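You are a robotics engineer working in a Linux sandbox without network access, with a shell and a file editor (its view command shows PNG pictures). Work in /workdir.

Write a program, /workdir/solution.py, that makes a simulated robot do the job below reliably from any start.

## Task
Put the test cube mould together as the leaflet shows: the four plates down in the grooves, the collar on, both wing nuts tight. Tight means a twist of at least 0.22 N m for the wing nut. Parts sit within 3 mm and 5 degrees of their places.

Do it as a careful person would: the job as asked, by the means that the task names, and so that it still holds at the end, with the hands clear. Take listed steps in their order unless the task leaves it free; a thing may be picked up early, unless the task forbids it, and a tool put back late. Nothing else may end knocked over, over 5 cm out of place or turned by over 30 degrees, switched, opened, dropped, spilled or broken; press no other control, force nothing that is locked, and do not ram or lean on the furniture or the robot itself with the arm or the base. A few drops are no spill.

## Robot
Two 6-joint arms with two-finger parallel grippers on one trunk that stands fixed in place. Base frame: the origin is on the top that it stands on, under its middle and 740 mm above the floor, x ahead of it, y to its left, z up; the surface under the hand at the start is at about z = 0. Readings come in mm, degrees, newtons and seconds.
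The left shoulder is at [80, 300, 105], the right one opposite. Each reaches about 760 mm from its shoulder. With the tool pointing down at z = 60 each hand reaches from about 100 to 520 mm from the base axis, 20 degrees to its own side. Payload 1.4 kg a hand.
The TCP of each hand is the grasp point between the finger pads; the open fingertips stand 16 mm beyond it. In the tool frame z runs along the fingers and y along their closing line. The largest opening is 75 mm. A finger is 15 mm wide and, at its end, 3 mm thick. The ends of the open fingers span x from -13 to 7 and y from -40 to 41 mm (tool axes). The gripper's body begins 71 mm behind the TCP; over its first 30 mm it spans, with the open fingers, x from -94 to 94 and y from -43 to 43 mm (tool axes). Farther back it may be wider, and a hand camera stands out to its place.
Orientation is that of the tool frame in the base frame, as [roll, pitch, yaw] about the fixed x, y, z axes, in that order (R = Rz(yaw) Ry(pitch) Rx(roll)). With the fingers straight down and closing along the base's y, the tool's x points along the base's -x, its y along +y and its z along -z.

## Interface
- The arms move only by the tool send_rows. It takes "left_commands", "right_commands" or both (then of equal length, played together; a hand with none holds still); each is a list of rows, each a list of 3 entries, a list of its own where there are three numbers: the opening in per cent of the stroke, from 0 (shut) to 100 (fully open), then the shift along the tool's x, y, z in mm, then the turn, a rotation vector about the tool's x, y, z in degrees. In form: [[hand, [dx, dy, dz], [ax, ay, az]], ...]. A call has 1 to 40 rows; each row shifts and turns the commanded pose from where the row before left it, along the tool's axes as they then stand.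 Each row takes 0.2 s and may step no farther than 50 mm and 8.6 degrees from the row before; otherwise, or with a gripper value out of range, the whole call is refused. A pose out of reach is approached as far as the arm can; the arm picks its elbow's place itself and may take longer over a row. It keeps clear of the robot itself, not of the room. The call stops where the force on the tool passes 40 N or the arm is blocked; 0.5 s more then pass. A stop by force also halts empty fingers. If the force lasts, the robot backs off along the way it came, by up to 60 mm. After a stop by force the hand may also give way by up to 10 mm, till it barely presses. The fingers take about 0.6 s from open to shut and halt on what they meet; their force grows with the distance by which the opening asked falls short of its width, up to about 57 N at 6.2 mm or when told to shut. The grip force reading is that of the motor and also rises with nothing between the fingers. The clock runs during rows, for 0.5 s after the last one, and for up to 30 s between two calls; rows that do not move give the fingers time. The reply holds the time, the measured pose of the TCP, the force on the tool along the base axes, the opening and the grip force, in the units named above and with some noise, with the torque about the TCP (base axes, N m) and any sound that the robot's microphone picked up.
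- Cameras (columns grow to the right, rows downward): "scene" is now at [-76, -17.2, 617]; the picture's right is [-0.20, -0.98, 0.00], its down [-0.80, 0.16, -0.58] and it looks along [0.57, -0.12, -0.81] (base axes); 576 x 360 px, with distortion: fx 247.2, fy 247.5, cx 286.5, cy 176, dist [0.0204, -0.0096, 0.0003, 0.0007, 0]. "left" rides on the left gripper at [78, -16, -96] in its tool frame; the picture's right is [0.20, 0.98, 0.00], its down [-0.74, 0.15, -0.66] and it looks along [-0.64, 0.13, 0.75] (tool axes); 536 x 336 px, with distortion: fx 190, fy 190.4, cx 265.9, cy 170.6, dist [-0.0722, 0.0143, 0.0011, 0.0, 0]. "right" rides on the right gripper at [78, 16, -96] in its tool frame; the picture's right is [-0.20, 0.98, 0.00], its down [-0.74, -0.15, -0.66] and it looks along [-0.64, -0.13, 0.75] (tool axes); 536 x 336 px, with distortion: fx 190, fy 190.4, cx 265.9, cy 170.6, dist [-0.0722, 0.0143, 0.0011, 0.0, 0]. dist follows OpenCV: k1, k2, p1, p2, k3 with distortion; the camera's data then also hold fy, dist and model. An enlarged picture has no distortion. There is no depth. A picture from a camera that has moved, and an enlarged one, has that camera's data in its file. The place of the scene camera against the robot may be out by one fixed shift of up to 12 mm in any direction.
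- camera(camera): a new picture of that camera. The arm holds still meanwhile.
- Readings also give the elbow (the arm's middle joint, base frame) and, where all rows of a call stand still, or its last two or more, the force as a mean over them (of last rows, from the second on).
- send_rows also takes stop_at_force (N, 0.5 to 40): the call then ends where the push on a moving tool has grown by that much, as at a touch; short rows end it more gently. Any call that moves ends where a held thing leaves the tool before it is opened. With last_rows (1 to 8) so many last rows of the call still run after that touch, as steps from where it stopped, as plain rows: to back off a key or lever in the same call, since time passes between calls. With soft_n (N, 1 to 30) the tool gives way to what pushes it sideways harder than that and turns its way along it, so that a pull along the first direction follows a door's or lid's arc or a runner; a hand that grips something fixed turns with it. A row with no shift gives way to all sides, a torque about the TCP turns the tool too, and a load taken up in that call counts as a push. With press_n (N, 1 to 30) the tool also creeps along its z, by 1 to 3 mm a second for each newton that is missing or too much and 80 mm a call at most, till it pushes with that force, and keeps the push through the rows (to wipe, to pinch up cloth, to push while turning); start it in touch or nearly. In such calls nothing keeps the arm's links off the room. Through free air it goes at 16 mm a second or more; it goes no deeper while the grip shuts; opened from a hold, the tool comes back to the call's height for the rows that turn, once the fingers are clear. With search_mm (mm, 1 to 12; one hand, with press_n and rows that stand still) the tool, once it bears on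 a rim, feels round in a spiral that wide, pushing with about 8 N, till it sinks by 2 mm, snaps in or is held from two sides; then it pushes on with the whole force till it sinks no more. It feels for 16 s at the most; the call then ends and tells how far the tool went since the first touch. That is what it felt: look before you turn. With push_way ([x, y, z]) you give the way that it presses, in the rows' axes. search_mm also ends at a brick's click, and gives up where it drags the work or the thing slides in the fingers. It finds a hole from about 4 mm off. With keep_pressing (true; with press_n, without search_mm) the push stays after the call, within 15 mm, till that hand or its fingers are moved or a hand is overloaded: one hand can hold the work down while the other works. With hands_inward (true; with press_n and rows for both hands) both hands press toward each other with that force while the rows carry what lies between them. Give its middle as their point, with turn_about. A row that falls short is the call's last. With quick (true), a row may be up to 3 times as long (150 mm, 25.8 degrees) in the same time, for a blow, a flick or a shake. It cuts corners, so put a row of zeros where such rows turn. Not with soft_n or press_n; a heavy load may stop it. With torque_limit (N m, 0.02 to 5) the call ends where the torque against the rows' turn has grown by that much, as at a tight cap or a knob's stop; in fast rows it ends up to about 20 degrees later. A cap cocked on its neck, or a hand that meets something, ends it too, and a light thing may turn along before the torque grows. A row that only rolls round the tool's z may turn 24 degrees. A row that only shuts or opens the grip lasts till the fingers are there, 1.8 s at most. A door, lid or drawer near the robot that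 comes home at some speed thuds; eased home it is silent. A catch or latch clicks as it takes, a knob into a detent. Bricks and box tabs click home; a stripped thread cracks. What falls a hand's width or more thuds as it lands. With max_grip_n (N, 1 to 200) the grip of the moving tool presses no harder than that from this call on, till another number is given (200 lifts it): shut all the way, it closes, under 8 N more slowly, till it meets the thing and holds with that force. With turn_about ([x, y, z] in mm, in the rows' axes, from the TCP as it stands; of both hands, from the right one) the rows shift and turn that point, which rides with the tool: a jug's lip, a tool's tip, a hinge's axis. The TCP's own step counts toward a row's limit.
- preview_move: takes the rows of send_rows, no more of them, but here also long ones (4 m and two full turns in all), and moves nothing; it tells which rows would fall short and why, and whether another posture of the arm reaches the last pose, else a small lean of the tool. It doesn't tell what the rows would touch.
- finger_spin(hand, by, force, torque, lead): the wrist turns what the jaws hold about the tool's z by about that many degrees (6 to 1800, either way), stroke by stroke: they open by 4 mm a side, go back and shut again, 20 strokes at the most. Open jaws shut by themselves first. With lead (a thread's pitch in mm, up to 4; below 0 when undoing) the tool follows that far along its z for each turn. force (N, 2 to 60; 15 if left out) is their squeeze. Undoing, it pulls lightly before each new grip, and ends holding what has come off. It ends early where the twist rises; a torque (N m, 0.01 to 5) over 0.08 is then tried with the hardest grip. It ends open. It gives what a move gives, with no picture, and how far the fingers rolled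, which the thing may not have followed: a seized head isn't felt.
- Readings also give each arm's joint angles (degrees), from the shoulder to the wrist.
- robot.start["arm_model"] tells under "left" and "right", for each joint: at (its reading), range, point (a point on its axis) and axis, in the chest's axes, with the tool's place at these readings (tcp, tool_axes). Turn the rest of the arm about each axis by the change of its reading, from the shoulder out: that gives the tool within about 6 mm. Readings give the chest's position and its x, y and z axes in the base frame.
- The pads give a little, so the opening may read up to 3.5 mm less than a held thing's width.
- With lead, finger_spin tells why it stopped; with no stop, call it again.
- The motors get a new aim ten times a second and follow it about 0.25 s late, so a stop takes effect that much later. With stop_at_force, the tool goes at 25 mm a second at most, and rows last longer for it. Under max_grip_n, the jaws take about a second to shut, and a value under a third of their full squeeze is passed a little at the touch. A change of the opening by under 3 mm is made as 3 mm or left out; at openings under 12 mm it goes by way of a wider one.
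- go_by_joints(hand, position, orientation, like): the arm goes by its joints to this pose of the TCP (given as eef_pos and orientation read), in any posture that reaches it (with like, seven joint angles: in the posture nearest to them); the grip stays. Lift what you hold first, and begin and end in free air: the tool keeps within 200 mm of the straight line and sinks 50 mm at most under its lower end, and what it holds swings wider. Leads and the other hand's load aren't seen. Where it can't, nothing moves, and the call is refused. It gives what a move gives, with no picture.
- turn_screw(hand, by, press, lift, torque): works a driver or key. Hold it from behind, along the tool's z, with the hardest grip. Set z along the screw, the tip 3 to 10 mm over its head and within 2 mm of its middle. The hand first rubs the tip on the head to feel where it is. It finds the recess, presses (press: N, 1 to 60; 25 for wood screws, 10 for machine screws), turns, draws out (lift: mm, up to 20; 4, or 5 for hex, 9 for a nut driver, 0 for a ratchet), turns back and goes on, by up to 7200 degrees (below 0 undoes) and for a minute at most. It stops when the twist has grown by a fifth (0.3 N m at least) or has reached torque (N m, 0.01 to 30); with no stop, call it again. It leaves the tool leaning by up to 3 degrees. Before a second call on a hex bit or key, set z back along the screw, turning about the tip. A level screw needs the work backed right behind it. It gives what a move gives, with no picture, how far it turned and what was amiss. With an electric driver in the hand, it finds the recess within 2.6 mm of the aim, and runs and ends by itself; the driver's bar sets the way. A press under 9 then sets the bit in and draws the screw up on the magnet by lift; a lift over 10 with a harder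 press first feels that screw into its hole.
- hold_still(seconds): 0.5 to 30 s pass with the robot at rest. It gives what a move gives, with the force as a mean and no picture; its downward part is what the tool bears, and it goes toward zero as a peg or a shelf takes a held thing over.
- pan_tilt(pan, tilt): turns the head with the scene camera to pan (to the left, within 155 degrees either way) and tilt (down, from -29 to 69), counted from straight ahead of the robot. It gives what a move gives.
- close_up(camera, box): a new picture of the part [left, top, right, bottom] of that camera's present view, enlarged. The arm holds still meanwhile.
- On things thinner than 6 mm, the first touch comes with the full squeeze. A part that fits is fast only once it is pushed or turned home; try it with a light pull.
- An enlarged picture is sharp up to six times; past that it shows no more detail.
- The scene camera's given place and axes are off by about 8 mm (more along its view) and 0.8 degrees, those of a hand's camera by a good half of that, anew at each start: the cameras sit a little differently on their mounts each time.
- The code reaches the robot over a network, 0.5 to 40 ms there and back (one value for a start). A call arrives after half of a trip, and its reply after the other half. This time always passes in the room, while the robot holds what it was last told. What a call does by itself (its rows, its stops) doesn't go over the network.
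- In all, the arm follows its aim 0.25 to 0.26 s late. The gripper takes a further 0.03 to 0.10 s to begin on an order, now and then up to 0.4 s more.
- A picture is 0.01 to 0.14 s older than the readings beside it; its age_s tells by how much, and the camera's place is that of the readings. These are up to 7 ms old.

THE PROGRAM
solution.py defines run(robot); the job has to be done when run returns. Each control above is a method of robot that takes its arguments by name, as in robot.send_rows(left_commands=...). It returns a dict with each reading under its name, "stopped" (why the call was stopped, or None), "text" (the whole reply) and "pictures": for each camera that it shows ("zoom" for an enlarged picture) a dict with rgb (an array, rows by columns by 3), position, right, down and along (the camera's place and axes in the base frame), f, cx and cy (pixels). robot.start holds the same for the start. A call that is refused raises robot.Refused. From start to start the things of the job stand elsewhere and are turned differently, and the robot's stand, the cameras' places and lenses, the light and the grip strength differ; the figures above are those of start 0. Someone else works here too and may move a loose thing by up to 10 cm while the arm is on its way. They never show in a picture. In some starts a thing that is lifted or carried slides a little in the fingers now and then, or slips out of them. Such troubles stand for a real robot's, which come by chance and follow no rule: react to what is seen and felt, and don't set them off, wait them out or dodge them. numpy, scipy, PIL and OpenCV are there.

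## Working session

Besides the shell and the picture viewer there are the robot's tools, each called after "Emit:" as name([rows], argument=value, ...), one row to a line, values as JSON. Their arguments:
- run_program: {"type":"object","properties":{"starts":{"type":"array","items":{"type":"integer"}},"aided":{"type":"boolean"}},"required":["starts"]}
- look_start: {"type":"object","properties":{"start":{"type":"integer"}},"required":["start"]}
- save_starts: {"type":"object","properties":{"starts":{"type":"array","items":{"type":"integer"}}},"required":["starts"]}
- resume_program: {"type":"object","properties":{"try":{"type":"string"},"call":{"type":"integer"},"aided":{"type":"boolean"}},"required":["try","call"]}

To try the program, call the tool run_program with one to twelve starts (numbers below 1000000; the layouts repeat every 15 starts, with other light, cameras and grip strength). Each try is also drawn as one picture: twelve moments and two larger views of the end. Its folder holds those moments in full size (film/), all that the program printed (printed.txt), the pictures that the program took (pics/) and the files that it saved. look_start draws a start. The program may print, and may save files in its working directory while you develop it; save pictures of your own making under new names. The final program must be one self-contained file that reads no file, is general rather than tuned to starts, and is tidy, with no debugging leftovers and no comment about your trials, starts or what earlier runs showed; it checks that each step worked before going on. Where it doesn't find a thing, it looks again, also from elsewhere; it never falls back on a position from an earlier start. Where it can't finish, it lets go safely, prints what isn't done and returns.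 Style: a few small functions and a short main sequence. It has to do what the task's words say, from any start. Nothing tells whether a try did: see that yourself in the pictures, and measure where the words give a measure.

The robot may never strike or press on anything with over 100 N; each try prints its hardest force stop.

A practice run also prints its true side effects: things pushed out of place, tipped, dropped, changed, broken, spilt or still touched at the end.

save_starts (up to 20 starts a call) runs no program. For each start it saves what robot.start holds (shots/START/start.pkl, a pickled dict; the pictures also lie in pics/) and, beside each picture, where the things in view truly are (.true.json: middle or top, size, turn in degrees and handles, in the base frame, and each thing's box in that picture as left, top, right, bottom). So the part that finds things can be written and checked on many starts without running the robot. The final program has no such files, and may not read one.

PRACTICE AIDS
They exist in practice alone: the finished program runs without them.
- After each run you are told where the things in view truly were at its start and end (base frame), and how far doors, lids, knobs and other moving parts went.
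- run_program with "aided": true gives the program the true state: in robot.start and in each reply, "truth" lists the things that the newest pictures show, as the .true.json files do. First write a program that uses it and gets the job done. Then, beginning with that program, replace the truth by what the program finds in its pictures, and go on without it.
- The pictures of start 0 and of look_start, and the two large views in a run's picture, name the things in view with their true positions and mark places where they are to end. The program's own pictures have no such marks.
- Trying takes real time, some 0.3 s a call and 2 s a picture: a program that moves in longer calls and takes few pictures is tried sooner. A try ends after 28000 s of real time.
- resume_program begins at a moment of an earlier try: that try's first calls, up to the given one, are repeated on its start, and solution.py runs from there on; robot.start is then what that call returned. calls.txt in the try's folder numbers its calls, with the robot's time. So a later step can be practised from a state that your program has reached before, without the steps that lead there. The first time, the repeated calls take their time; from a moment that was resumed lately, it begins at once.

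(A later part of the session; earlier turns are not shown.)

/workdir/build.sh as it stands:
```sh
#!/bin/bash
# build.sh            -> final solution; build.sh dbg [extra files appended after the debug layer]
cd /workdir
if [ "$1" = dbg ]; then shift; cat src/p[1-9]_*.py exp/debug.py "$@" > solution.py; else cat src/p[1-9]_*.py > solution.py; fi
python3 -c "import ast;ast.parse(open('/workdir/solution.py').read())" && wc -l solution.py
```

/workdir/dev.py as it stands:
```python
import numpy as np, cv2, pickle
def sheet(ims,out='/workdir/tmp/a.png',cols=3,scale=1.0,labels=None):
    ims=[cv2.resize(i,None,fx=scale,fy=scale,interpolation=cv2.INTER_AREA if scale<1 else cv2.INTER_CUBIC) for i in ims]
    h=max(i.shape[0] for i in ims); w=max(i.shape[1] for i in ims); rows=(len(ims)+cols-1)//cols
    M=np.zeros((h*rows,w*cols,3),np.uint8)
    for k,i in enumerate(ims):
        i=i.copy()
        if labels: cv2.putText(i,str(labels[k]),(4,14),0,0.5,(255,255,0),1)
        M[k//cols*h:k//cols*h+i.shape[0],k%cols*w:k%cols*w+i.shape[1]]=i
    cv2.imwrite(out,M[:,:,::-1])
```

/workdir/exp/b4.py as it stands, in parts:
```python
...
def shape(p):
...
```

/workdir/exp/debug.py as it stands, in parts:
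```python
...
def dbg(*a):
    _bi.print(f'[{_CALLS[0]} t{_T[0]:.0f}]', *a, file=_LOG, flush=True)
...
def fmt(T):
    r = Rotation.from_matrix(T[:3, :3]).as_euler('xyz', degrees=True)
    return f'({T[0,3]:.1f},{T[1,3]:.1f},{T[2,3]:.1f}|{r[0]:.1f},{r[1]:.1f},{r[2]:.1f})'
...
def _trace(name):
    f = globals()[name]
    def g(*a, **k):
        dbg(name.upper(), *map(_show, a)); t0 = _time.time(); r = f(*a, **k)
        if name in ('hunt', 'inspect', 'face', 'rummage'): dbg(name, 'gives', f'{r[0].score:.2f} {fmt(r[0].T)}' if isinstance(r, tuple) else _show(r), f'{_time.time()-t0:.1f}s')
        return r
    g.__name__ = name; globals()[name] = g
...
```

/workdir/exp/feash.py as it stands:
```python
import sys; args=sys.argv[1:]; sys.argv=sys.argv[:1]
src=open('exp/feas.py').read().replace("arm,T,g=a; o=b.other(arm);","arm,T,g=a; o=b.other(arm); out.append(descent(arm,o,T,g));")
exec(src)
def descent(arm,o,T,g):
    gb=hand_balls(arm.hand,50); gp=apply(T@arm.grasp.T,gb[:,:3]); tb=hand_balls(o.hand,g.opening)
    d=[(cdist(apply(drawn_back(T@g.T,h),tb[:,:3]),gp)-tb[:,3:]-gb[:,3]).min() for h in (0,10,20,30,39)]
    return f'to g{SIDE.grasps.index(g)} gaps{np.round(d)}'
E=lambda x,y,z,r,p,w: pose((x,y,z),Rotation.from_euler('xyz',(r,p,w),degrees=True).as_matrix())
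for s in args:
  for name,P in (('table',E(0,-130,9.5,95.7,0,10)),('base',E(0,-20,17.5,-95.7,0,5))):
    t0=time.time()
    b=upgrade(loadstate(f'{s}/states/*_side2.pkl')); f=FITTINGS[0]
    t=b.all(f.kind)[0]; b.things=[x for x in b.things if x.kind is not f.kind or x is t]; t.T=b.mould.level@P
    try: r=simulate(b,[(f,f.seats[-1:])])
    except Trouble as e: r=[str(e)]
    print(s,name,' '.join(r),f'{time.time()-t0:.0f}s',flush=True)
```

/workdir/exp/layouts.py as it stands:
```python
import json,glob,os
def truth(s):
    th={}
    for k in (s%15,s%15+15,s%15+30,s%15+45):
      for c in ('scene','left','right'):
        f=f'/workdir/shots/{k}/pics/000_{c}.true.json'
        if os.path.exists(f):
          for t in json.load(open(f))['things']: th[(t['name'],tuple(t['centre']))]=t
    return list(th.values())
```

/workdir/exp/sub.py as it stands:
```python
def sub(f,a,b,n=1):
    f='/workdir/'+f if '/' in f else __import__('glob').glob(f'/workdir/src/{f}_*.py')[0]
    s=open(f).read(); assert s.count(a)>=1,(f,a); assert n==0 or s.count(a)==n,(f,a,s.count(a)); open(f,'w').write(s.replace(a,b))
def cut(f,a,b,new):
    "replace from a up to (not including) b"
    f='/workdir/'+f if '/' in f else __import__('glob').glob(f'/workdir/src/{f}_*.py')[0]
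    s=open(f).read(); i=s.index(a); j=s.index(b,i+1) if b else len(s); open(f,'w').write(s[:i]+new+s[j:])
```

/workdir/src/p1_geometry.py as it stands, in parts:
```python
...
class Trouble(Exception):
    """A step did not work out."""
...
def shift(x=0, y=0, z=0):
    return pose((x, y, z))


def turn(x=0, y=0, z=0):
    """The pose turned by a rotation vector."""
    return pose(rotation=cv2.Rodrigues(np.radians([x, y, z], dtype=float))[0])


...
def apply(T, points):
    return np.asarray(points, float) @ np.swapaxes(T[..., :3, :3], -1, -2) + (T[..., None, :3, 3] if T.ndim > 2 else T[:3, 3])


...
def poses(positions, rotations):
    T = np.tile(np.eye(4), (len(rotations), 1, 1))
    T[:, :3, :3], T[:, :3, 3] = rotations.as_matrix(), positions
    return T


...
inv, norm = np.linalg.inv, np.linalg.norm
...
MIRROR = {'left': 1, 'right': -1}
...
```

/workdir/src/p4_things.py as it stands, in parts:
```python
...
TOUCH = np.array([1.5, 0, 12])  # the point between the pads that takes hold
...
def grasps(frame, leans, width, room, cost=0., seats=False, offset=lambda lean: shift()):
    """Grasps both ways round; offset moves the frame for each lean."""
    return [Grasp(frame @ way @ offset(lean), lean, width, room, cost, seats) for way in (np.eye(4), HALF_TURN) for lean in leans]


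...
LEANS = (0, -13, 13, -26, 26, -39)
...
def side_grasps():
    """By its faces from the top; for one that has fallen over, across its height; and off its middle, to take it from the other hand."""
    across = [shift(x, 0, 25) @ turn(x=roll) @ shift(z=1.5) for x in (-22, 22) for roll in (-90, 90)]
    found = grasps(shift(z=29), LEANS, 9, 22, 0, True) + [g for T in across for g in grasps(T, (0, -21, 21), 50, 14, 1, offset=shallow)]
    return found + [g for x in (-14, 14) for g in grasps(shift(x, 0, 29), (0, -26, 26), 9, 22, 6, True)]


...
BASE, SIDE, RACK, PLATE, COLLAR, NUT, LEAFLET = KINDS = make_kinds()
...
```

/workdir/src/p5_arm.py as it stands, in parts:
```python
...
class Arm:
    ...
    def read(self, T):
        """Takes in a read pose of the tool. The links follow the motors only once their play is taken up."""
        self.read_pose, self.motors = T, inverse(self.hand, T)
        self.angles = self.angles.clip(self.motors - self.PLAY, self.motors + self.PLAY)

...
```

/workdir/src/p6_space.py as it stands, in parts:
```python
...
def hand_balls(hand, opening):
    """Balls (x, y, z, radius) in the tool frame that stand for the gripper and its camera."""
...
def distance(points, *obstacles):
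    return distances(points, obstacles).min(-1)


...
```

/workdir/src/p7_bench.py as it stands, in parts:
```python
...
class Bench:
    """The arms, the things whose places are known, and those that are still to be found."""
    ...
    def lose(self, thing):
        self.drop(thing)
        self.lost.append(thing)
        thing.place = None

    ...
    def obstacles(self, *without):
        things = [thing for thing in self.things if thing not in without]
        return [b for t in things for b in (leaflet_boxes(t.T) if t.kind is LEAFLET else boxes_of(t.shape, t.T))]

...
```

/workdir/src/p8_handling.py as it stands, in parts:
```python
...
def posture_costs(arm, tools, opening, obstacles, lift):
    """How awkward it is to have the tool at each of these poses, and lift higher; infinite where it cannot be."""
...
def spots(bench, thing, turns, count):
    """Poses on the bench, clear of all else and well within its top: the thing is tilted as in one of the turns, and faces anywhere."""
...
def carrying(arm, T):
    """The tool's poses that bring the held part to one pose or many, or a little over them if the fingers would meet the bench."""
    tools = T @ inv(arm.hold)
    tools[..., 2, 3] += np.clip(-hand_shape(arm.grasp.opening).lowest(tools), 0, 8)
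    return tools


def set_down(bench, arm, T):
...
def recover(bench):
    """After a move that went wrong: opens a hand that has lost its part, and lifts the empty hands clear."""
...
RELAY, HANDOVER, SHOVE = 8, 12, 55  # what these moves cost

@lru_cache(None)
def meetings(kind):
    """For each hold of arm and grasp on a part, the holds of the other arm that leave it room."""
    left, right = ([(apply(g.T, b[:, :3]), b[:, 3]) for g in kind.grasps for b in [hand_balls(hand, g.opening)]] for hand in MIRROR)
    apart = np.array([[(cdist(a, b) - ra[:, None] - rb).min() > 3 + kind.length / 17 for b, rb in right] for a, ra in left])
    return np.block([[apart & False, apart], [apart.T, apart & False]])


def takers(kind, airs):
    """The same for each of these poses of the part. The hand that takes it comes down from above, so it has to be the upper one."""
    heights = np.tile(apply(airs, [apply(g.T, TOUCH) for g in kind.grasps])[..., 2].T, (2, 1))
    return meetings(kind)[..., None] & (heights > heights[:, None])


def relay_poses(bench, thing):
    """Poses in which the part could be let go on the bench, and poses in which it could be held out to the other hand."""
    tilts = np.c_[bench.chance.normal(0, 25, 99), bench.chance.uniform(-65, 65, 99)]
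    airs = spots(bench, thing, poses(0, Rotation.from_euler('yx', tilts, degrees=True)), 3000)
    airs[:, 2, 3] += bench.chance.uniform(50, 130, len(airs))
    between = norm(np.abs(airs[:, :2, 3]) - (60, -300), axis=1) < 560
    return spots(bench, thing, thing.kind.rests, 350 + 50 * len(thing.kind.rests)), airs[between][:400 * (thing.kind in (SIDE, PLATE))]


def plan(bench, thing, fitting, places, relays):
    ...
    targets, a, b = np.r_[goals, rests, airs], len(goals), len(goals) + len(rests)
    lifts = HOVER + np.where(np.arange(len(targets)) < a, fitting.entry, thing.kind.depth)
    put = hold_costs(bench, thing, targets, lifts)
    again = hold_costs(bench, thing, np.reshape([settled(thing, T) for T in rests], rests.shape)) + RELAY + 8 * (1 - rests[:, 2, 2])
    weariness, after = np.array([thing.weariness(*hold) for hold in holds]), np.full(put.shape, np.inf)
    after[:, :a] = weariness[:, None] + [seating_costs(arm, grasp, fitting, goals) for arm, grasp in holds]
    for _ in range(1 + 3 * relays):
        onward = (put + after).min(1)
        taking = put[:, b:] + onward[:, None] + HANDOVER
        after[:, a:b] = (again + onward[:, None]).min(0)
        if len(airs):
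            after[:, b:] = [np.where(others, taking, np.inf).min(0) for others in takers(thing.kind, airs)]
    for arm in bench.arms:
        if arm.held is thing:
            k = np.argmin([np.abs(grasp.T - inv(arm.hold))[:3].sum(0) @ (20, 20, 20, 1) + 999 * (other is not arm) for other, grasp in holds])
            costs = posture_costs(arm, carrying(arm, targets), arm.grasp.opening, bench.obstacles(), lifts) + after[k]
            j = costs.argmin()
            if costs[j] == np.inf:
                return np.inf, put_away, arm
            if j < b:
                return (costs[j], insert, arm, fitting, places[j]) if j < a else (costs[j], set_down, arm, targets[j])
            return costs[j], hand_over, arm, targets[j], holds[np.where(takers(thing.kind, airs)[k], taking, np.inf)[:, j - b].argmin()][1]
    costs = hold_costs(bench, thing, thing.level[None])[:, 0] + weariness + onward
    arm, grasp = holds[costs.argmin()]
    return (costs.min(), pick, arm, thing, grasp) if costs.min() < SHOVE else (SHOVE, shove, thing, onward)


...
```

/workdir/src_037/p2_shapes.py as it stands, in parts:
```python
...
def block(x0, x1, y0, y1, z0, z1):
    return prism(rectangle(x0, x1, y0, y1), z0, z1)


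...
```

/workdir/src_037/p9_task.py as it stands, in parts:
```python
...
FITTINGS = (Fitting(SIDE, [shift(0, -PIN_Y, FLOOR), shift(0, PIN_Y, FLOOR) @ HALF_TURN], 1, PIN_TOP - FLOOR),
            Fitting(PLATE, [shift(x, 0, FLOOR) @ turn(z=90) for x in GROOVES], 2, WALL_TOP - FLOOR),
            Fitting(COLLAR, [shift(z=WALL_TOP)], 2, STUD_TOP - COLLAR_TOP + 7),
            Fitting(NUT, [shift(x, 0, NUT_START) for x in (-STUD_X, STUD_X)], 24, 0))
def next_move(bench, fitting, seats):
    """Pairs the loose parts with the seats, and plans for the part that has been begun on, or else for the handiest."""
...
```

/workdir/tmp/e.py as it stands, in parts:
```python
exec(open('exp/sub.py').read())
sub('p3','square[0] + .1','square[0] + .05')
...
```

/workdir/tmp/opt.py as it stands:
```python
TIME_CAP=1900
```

```bash
cd /workdir && python3 - <<'E'
exec(open('exp/sub.py').read())
sub('p8',"""    airs = spots(bench, thing, poses(0, Rotation.from_euler('yx', tilts, degrees=True)), 3000)
""","""    airs = spots(bench, thing, poses(0, Rotation.from_euler('yx', tilts, degrees=True)), 6000)
""")
sub('p8',"airs[between][:400 * (thing.kind in (SIDE, PLATE))]","airs[between][:{SIDE: 2000, PLATE: 500}.get(thing.kind, 0)]")
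sub('p8',"bench.chance.normal(0, 25, 99), bench.chance.uniform(-65, 65, 99)","bench.chance.normal(0, 25, 999), bench.chance.uniform(-65, 65, 999)")
E
export OMP_NUM_THREADS=1 OPENBLAS_NUM_THREADS=1
sed "s#exec(src)#exec(src.replace(\"open('exp/load.py').read()\",\"open('exp/load.py').read().replace('/src/','/src_037/')\"))#" exp/feash.py > tmp/feash_old.py
(python3 - 036_start92 036_start93 036_start81 036_start128 036_start72 036_start35 < exp/feash.py > tmp/h1.txt 2>&1 &  (python3 - 036_start128 036_start72 036_start35 < tmp/feash_old.py; echo NEW;  python3 - 036_start86 036_start105 036_start94 < exp/feash.py )> tmp/h2.txt 2>&1; wait); cat tmp/h1.txt; echo OLD; cat tmp/h2.txt
```

```text
036_start92 table side:rg16(0)/22°[29] to g32 gaps[32. 41. 50. 59. 55.] HANDOVER(415.4,39.0,189.6|6.1,-53.1,-168.1) to g6 gaps[16. 24. 32. 41. 48.] HANDOVER(438.6,70.9,151.6|-67.3,39.4,105.6) in[0] 11s
036_start92 base side:rg21(0)/6°[26] to g42 gaps[25. 29. 32. 36. 40.] HANDOVER(327.4,122.0,121.3|-42.7,-16.3,-14.8) DOWN0 side:lg6(0)/0°[0] in[1] 12s
036_start93 table side:lg26(0)/22°[29] to g37 gaps[20. 22. 24. 27. 30.] HANDOVER(382.2,-66.7,83.0|30.4,-0.1,42.1) DOWN0 side:rg6(0)/0°[0] in[1] 12s
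036_start93 base side:lg21(0)/6°[26] to g4 gaps[20. 19. 18. 21. 26.] HANDOVER(288.9,-82.1,141.8|-29.4,-18.1,167.2) DOWN0 side:rg6(0)/0°[0] in[1] 12s
036_start81 table side:rg24(0)/6°[22] to g8 gaps[17. 21. 26. 31. 37.] HANDOVER(240.6,-177.2,113.1|50.4,30.6,145.7) DOWN0 side:lg7(0)/13°[1] in[2] 14s
036_start81 base side:rg21(0)/6°[26] to g2 gaps[17. 20. 24. 28. 34.] HANDOVER(272.5,-86.2,180.5|-45.3,-27.5,-24.2) DOWN0 side:lg7(0)/13°[1] in[2] 13s
036_start128 table FAIL no shove 3s
036_start128 base side:lg30(0)/6°[26] to g8 gaps[17. 22. 27. 33. 39.] HANDOVER(214.5,-36.0,143.4|-34.0,41.9,-116.1) DOWN0 side:lg0(0)/0°[1] in[2] 8s
036_start72 table FAIL no shove 5s
036_start72 base side:lg21(0)/6°[18] to g2 gaps[17. 15. 12. 12. 17.] HANDOVER(278.7,86.1,104.6|-52.8,-1.4,158.4) in[0] 8s
036_start35 table side:lg27(0)/6°[29] to g23 gaps[23. 31. 38. 44. 50.] HANDOVER(314.3,72.8,205.3|2.0,59.7,17.6) FAIL put_away 8s
036_start35 base side:lg30(0)/6°[37] to g39 gaps[25. 32. 39. 45. 51.] HANDOVER(378.7,63.1,131.4|-54.1,27.6,-146.9) DOWN0 side:lg0(0)/0°[1] in[2] 9s
OLD
036_start128 table side:lg14(0)/22°[33] FAIL put_away 2s
036_start128 base side:lg21(0)/6°[18] to g11 gaps[ 8.  5.  1. -2.  1.] HANDOVER(248.6,120.7,177.4|-32.3,26.2,-124.6) in[0] 2s
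036_start72 table FAIL no shove 2s
036_start72 base side:lg30(0)/6°[18] to g6 gaps[12. 16. 21. 26. 31.] HANDOVER(221.9,176.1,109.2|-28.5,27.3,-141.3) in[0] 3s
036_start35 table side:lg24(0)/6°[22] to g5 gaps[8. 6. 4. 2. 6.] HANDOVER(335.4,2.3,152.9|30.9,-17.8,70.6) DOWN0 side:lg6(0)/0°[1] in[2] 4s
036_start35 base side:lg34(0)/22°[26] to g8 gaps[ 7. 15. 23. 31. 38.] HANDOVER(362.4,118.7,190.7|-25.5,66.3,-139.8) to g31 gaps[ 7. -3. -7. -6. -6.] HANDOVER(335.5,13.7,208.2|31.8,87.3,-49.6) FAIL put_away 5s
NEW
036_start86 table side:rg24(0)/6°[19] to g39 gaps[25. 26. 26. 27. 30.] HANDOVER(281.1,-53.3,68.4|52.1,2.2,161.7) in[0] 8s
036_start86 base side:lg30(0)/6°[27] to g8 gaps[17. 19. 22. 25. 31.] HANDOVER(258.7,182.1,100.6|-61.5,15.2,-154.2) DOWN0 side:lg6(0)/0°[1] in[2] 11s
036_start105 table side:rg15(0)/6°[22] to g4 gaps[20. 19. 19. 22. 28.] HANDOVER(290.5,-144.6,119.3|38.1,-18.6,173.1) DOWN0 side:lg6(0)/0°[0] in[1] 13s
036_start105 base side:lg18(0)/6°[31] to g26 gaps[23. 27. 31. 35. 37.] HANDOVER(352.4,115.6,159.0|-27.2,-47.0,-127.9) to g6 gaps[16. 19. 23. 27. 32.] HANDOVER(266.3,73.5,140.5|35.9,21.8,165.9) in[0] 12s
036_start94 table FAIL no shove 5s
036_start94 base side:rg21(0)/6°[26] to g2 gaps[17. 23. 29. 36. 42.] HANDOVER(369.9,-68.6,117.6|-67.8,-27.5,75.0) DOWN0 side:lg6(0)/0°[0] in[1] 11s
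```

```bash
cd /workdir && python3 - <<'E'
exec(open('exp/sub.py').read())
cut('p8','''@lru_cache(None)
def meetings(kind):''','def relay_poses','''@lru_cache(None)
def meetings(kind):
    """For each hold of arm and grasp on a part, how tight the room is for each hold of the other arm; infinite where there is none."""
    left, right = ([(apply(g.T, b[:, :3]), b[:, 3]) for g in kind.grasps for b in [hand_balls(hand, g.opening)]] for hand in MIRROR)
    gaps = np.array([[(cdist(a, b) - ra[:, None] - rb).min() for b, rb in right] for a, ra in left])
    costs = np.where(gaps > 6, np.maximum(20 - gaps, 0)**2 / 16, np.inf)
    return np.block([[costs + np.inf, costs], [costs.T, costs + np.inf]])


def hand_overs(kind, airs, taking):
    """For each hold on a part in each of these poses: the least cost of going on with the other hand, and that hand's hold.

    taking is the cost from each hold on. The hand that takes the part comes down from above, so it has to be the upper one.
    """
    heights = np.tile(apply(airs, [apply(g.T, TOUCH) for g in kind.grasps])[..., 2].T, (2, 1))
    tables = (np.where(heights > height, taking + costs[:, None], np.inf) for costs, height in zip(meetings(kind), heights))
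    return zip(*[(table.min(0), table.argmin(0)) for table in tables])


''')
sub('p8','''        taking = put[:, b:] + onward[:, None] + HANDOVER
''','')
sub('p8','''        if len(airs):
            after[:, b:] = [np.where(others, taking, np.inf).min(0) for others in takers(thing.kind, airs)]
''','''        after[:, b:], takers = hand_overs(thing.kind, airs, put[:, b:] + onward[:, None] + HANDOVER)
''')
sub('p8','''holds[np.where(takers(thing.kind, airs)[k], taking, np.inf)[:, j - b].argmin()][1]''','''holds[takers[k][j - b]][1]''')
sub('p4',"grasps(shift(x, 0, 29), (0, -26, 26), 9, 22, 6, True)","grasps(shift(x, 0, 29), LEANS[:5], 9, 22, 4, True)")
E
export OMP_NUM_THREADS=1 OPENBLAS_NUM_THREADS=1
(python3 - 036_start92 036_start93 036_start81 036_start128 036_start72 036_start35 < exp/feash.py > tmp/h1.txt 2>&1 &  python3 - 038_start120 036_start86 036_start105 036_start94 036_start106 036_start82 < exp/feash.py > tmp/h2.txt 2>&1; wait); cat tmp/h1.txt; cat tmp/h2.txt
```

```text
036_start92 table side:lg13(0)/22°[20] to g46 gaps[15. 22. 28. 34. 40.] HANDOVER(406.1,75.2,148.9|57.7,-25.1,-58.1) in[0] 9s
036_start92 base side:rg21(0)/6°[26] to g46 gaps[25. 29. 32. 36. 40.] HANDOVER(327.4,122.0,121.3|-42.7,-16.3,-14.8) DOWN0 side:lg6(0)/0°[0] in[1] 14s
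036_start93 table side:lg26(0)/22°[26] to g5 gaps[13. 13. 14. 15. 20.] HANDOVER(382.2,-66.7,83.0|30.4,-0.1,42.1) DOWN0 side:rg6(0)/0°[0] in[1] 13s
036_start93 base side:rg30(0)/6°[25] to g39 gaps[16. 22. 29. 35. 41.] HANDOVER(385.6,-44.2,102.0|-43.5,19.0,-10.9) in[0] 8s
036_start81 table side:lg25(0)/22°[19] to g41 gaps[17. 19. 21. 23. 26.] HANDOVER(244.3,-176.6,84.8|35.2,8.3,-47.4) in[0] 9s
036_start81 base side:rg21(0)/6°[27] to g2 gaps[17. 20. 24. 28. 34.] HANDOVER(272.5,-86.2,180.5|-45.3,-27.5,-24.2) DOWN0 side:lg7(0)/13°[1] in[2] 16s
036_start128 table side:lg14(0)/22°[36] to g30 gaps[12. 20. 28. 36. 42.] HANDOVER(253.4,30.9,140.3|-24.5,-35.7,47.1) to g39 gaps[16. 21. 28. 33. 39.] HANDOVER(239.5,6.5,111.8|-35.4,17.2,-47.8) in[0] 8s
036_start128 base side:lg30(0)/6°[26] to g8 gaps[17. 22. 27. 33. 39.] HANDOVER(214.5,-36.0,143.4|-34.0,41.9,-116.1) DOWN0 side:lg0(0)/0°[1] in[2] 8s
036_start72 table FAIL no shove 6s
036_start72 base side:lg21(0)/6°[19] to g2 gaps[17. 15. 12. 12. 17.] HANDOVER(278.7,86.1,104.6|-52.8,-1.4,158.4) in[0] 10s
036_start35 table side:lg16(0)/22°[27] to g46 gaps[17. 24. 32. 39. 46.] HANDOVER(315.6,42.7,211.7|3.2,-50.4,87.6) FAIL put_away 9s
036_start35 base side:lg34(0)/22°[30] to g41 gaps[15. 22. 28. 34. 40.] HANDOVER(378.7,63.1,131.4|-54.1,27.6,-146.9) DOWN0 side:lg0(0)/0°[1] in[2] 9s
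038_start120 table side:rg28(0)/22°[20] to g41 gaps[15. 22. 28. 34. 40.] HANDOVER(474.3,69.0,122.5|28.3,36.7,154.0) in[0] 9s
038_start120 base side:lg30(0)/6°[27] to g8 gaps[17. 23. 29. 35. 42.] HANDOVER(238.6,-49.5,159.1|-14.6,51.6,-106.7) DOWN0 side:rg1(0)/13°[0] in[1] 13s
036_start86 table side:rg24(0)/6°[17] to g41 gaps[25. 26. 26. 27. 30.] HANDOVER(281.1,-53.3,68.4|52.1,2.2,161.7) in[0] 9s
036_start86 base side:lg30(0)/6°[28] to g8 gaps[17. 19. 22. 25. 31.] HANDOVER(258.7,182.1,100.6|-61.5,15.2,-154.2) DOWN0 side:lg6(0)/0°[1] in[2] 12s
036_start105 table side:rg28(0)/22°[20] to g41 gaps[15. 21. 26. 32. 37.] HANDOVER(262.5,18.2,153.1|59.6,18.7,150.8) in[0] 8s
036_start105 base side:lg30(0)/6°[30] to g8 gaps[17. 20. 24. 28. 34.] HANDOVER(270.5,-7.5,114.0|-27.9,33.2,-130.2) DOWN0 side:rg1(0)/13°[0] in[1] 13s
036_start94 table FAIL no shove 5s
036_start94 base side:rg21(0)/6°[26] to g2 gaps[17. 23. 29. 36. 42.] HANDOVER(369.9,-68.6,117.6|-67.8,-27.5,75.0) DOWN0 side:lg6(0)/0°[0] in[1] 12s
036_start106 table side:rg25(0)/22°[19] to g41 gaps[17. 22. 26. 31. 35.] HANDOVER(290.9,104.9,119.5|36.3,22.3,154.8) in[0] 8s
036_start106 base side:lg30(0)/6°[27] to g8 gaps[17. 23. 30. 36. 43.] HANDOVER(290.8,144.7,127.4|-58.4,37.7,-149.2) DOWN0 side:lg7(0)/13°[1] in[2] 11s
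036_start82 table side:rg24(0)/6°[18] to g42 gaps[19. 27. 35. 43. 50.] HANDOVER(313.7,150.9,126.2|46.8,29.2,145.9) in[0] 10s
036_start82 base side:rg21(0)/6°[26] to g2 gaps[17. 20. 23. 26. 32.] HANDOVER(258.1,-166.6,96.4|-59.3,-17.6,-26.8) DOWN0 side:rg6(0)/0°[1] in[2] 15s
```

```bash
cd /workdir && cat > exp/flat.py <<'E'


# practice harness: lays the first side flat on the bench, then does the sides only
_survey = Bench.survey
def survey(self):
    _survey(self)
    _, move, *a = next_move(self, FITTINGS[0], list(FITTINGS[0].seats))
    if move is pick:
        arm, thing = a[0], a[1]
        try:
            move(self, *a)
            rests = spots(self, thing, np.array([turn(x=42), turn(x=-42)]), 2500)
            flat = rests @ np.array([turn(x=48 * np.sign(T[2, 1])) for T in rests])
            room = np.array([distance(apply(T, thing.shape.corners), *self.obstacles()).min() for T in flat])
            costs = posture_costs(arm, carrying(arm, rests), 60, self.obstacles(), 40) + (room < 30) * 50
            T = rests[(costs + norm(rests[:, :2, 3] - (300, 0), axis=1) / 60).argmin()]
            dbg('LAY FLAT', fmt(T))
            set_down(self, arm, T)
        except Trouble as t:
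            dbg('harness', t)
        if not arm.held:
            self.lose(thing)
        recover(self)
Bench.survey = survey
_p = persist
def persist(bench, step, *a):
    _p(bench, step, *a); raise Trouble('end of test')
for _n in ('hand_over',): _trace(_n)
E
echo "TIME_CAP=1100" > tmp/opt.py; ./build.sh dbg exp/flat.py tmp/opt.py
export OMP_NUM_THREADS=1 OPENBLAS_NUM_THREADS=1
L=""; for s in 036_start105 036_start106 036_start92 036_start93 036_start94 036_start35 036_start81 036_start82 036_start128 038_start129 036_start100 036_start86 036_start72 034_start88 034_start104; do L="$L $s/states/*_side2.pkl"; done
set -f; nohup nice python3 - $L < exp/feas.py > tmp/feas_new.txt 2>&1 &
sleep 1
```

```text
2463 solution.py
```

Emit:
run_program(starts=[92,93,81,86,105,82])

```text
start 92: the program ran to its end; ended at 521 s after 202 calls; force stops 0; side effects: none; picture: runs/039_start92/film.png
truly, at the start (base frame, mm): mould base middle [282.0, 14.0, 44.0], turned 147.0 degrees; grooved side middle [404.0, 270.0, 25.0], turned -120.0 degrees; grooved side middle [177.0, 383.0, 25.0], turned 93.0 degrees; cross plate middle [235.0, -124.0, 29.0], turned -90.0 degrees; cross plate middle [235.0, -168.0, 29.0], turned -90.0 degrees; cross plate middle [235.0, -212.0, 29.0], turned -90.0 degrees; cross plate middle [235.0, -256.0, 29.0], turned -90.0 degrees; filling collar middle [416.0, -217.0, 10.0], turned 18.0 degrees; wing nut middle [266.0, 360.0, 8.0], turned 111.0 degrees; wing nut middle [294.0, 213.0, 8.0], turned -118.0 degrees; leaflet middle [665.0, 217.0, 133.0], turned -87.0 degrees
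truly, at the end (base frame, mm): mould base middle [282.0, 14.0, 44.0], turned 147.0 degrees; grooved side middle [266.0, -11.0, 33.0], turned 147.0 degrees; grooved side middle [298.0, 39.0, 33.0], turned -33.0 degrees; cross plate middle [235.0, -124.0, 29.0], turned -90.0 degrees; cross plate middle [235.0, -168.0, 29.0], turned -90.0 degrees; cross plate middle [235.0, -212.0, 29.0], turned -90.0 degrees; cross plate middle [235.0, -256.0, 29.0], turned -90.0 degrees; filling collar middle [416.0, -217.0, 10.0], turned 18.0 degrees; wing nut middle [266.0, 360.0, 8.0], turned 111.0 degrees; wing nut middle [294.0, 213.0, 8.0], turned -118.0 degrees; leaflet middle [665.0, 217.0, 133.0], turned -87.0 degrees
Giving up: end of test. Not done: 4 x plate, 1 x collar, 2 x nut, tightening the nuts

start 93: the program ran to its end; ended at 420 s after 169 calls; force stops 0; side effects: none; picture: runs/039_start93/film.png
truly, at the start (base frame, mm): mould base middle [166.0, 89.0, 44.0], turned -100.0 degrees; grooved side middle [331.0, 433.0, 25.0], turned -86.0 degrees; grooved side middle [495.0, 287.0, 25.0], turned -79.0 degrees; cross plate middle [235.0, -124.0, 29.0], turned -90.0 degrees; cross plate middle [235.0, -168.0, 29.0], turned -90.0 degrees; cross plate middle [235.0, -212.0, 29.0], turned -90.0 degrees; cross plate middle [235.0, -256.0, 29.0], turned -90.0 degrees; filling collar middle [351.0, 84.0, 10.0], turned -114.0 degrees; wing nut middle [351.0, 257.0, 8.0], turned 131.0 degrees; wing nut middle [196.0, 326.0, 8.0], turned 89.0 degrees; leaflet middle [675.0, 12.0, 133.0], turned -89.0 degrees
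truly, at the end (base frame, mm): mould base middle [166.0, 89.0, 44.0], turned -100.0 degrees; grooved side middle [195.0, 83.0, 33.0], turned -100.0 degrees; grooved side middle [137.0, 94.0, 33.0], turned 80.0 degrees; cross plate middle [235.0, -124.0, 29.0], turned -90.0 degrees; cross plate middle [235.0, -168.0, 29.0], turned -90.0 degrees; cross plate middle [235.0, -212.0, 29.0], turned -90.0 degrees; cross plate middle [235.0, -256.0, 29.0], turned -90.0 degrees; filling collar middle [350.0, 84.0, 10.0], turned -114.0 degrees; wing nut middle [351.0, 257.0, 8.0], turned 131.0 degrees; wing nut middle [196.0, 326.0, 8.0], turned 89.0 degrees
Giving up: end of test. Not done: 4 x plate, 1 x collar, 2 x nut, tightening the nuts

start 81: the program ran to its end; ended at 591 s after 192 calls; force stops 0; side effects: none; picture: runs/039_start81/film.png
truly, at the start (base frame, mm): mould base middle [340.0, -79.0, 44.0], turned 117.0 degrees; grooved side middle [123.0, 98.0, 25.0], turned 134.0 degrees; grooved side middle [0.0, -142.0, 25.0], turned 58.0 degrees; cross plate middle [466.0, -346.0, 29.0], turned -45.0 degrees; cross plate middle [497.0, -377.0, 29.0], turned -45.0 degrees; cross plate middle [528.0, -408.0, 29.0], turned -45.0 degrees; cross plate middle [559.0, -439.0, 29.0], turned -45.0 degrees; filling collar middle [666.0, -278.0, 10.0], turned -73.0 degrees; wing nut middle [354.0, 126.0, 8.0], turned -76.0 degrees; leaflet middle [609.0, 149.0, 133.0], turned -44.0 degrees
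truly, at the end (base frame, mm): mould base middle [340.0, -79.0, 44.0], turned 117.0 degrees; grooved side middle [314.0, -92.0, 33.0], turned 117.0 degrees; grooved side middle [366.0, -65.0, 33.0], turned -63.0 degrees; cross plate middle [466.0, -346.0, 29.0], turned -45.0 degrees; cross plate middle [497.0, -377.0, 29.0], turned -45.0 degrees; cross plate middle [528.0, -408.0, 29.0], turned -45.0 degrees; cross plate middle [559.0, -439.0, 29.0], turned -45.0 degrees; filling collar middle [666.0, -278.0, 10.0], turned -73.0 degrees; wing nut middle [221.0, 66.0, 8.0], turned 153.0 degrees; wing nut middle [354.0, 126.0, 8.0], turned -76.0 degrees; leaflet middle [609.0, 149.0, 133.0], turned -44.0 degrees
Giving up: end of test. Not done: 4 x plate, 1 x collar, 2 x nut, tightening the nuts

start 86: the program ran to its end; ended at 561 s after 220 calls; force stops 0; side effects: none; picture: runs/039_start86/film.png
truly, at the start (base frame, mm): mould base middle [369.0, 36.0, 44.0], turned 173.0 degrees; grooved side middle [292.0, 466.0, 25.0], turned 158.0 degrees; grooved side middle [382.0, 251.0, 25.0], turned -167.0 degrees; filling collar middle [421.0, -219.0, 10.0], turned 10.0 degrees; wing nut middle [408.0, 346.0, 8.0], turned -86.0 degrees; leaflet middle [637.0, 126.0, 133.0], turned -88.0 degrees
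truly, at the end (base frame, mm): mould base middle [369.0, 36.0, 44.0], turned 173.0 degrees; grooved side middle [372.0, 65.0, 33.0], turned -7.0 degrees; grooved side middle [366.0, 6.0, 33.0], turned 173.0 degrees; cross plate middle [235.0, -124.0, 29.0], turned -90.0 degrees; cross plate middle [235.0, -168.0, 29.0], turned -90.0 degrees; cross plate middle [235.0, -212.0, 29.0], turned -90.0 degrees; cross plate middle [235.0, -256.0, 29.0], turned -90.0 degrees; filling collar middle [421.0, -219.0, 10.0], turned 10.0 degrees; wing nut middle [408.0, 346.0, 8.0], turned -86.0 degrees; leaflet middle [637.0, 126.0, 133.0], turned -88.0 degrees
Giving up: end of test. Not done: 4 x plate, 1 x collar, 2 x nut, tightening the nuts

start 105: the program ran to its end; ended at 464 s after 174 calls; force stops 0; side effects: none; picture: runs/039_start105/film.png
truly, at the start (base frame, mm): mould base middle [312.0, 25.0, 44.0], turned 99.0 degrees; grooved side middle [115.0, 43.0, 25.0], turned -85.0 degrees; grooved side middle [363.0, 349.0, 25.0], turned 5.0 degrees; cross plate middle [235.0, -224.0, 29.0], turned -90.0 degrees; cross plate middle [235.0, -268.0, 29.0], turned -90.0 degrees; cross plate middle [235.0, -312.0, 29.0], turned -90.0 degrees; cross plate middle [235.0, -356.0, 29.0], turned -90.0 degrees; filling collar middle [456.0, -260.0, 10.0], turned 87.0 degrees; wing nut middle [122.0, 212.0, 8.0], turned -79.0 degrees; wing nut middle [501.0, 101.0, 8.0], turned -107.0 degrees; leaflet middle [673.0, 77.0, 133.0], turned -87.0 degrees
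truly, at the end (base frame, mm): mould base middle [312.0, 25.0, 44.0], turned 99.0 degrees; grooved side middle [282.0, 21.0, 33.0], turned 99.0 degrees; grooved side middle [341.0, 30.0, 33.0], turned -81.0 degrees; cross plate middle [235.0, -224.0, 29.0], turned -90.0 degrees; cross plate middle [235.0, -268.0, 29.0], turned -90.0 degrees; cross plate middle [235.0, -312.0, 29.0], turned -90.0 degrees; cross plate middle [235.0, -356.0, 29.0], turned -90.0 degrees; filling collar middle [456.0, -260.0, 10.0], turned 87.0 degrees; wing nut middle [122.0, 212.0, 8.0], turned -79.0 degrees; wing nut middle [501.0, 101.0, 8.0], turned -107.0 degrees
Giving up: end of test. Not done: 4 x plate, 1 x collar, 2 x nut, tightening the nuts

start 82: the program ran to its end; ended at 352 s after 137 calls; force stops 0; side effects: none; picture: runs/039_start82/film.png
truly, at the start (base frame, mm): mould base middle [380.0, -42.0, 44.0], turned -27.0 degrees; grooved side middle [257.0, 191.0, 25.0], turned -117.0 degrees; grooved side middle [132.0, 27.0, 25.0], turned 92.0 degrees; cross plate middle [235.0, -224.0, 29.0], turned -90.0 degrees; cross plate middle [235.0, -268.0, 29.0], turned -90.0 degrees; cross plate middle [235.0, -312.0, 29.0], turned -90.0 degrees; cross plate middle [235.0, -356.0, 29.0], turned -90.0 degrees; filling collar middle [434.0, -328.0, 10.0], turned 3.0 degrees; wing nut middle [418.0, 273.0, 8.0], turned -8.0 degrees; wing nut middle [385.0, 115.0, 8.0], turned -147.0 degrees; leaflet middle [649.0, -51.0, 133.0], turned -88.0 degrees
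truly, at the end (base frame, mm): mould base middle [380.0, -42.0, 44.0], turned -27.0 degrees; grooved side middle [394.0, -16.0, 33.0], turned -27.0 degrees; grooved side middle [367.0, -68.0, 33.0], turned 153.0 degrees; cross plate middle [235.0, -224.0, 29.0], turned -90.0 degrees; cross plate middle [235.0, -268.0, 29.0], turned -90.0 degrees; cross plate middle [235.0, -312.0, 29.0], turned -90.0 degrees; cross plate middle [235.0, -356.0, 29.0], turned -90.0 degrees; filling collar middle [434.0, -328.0, 10.0], turned 3.0 degrees; wing nut middle [418.0, 273.0, 8.0], turned -8.0 degrees; wing nut middle [385.0, 115.0, 8.0], turned -147.0 degrees
Giving up: end of test. Not done: 4 x plate, 1 x collar, 2 x nut, tightening the nuts
```

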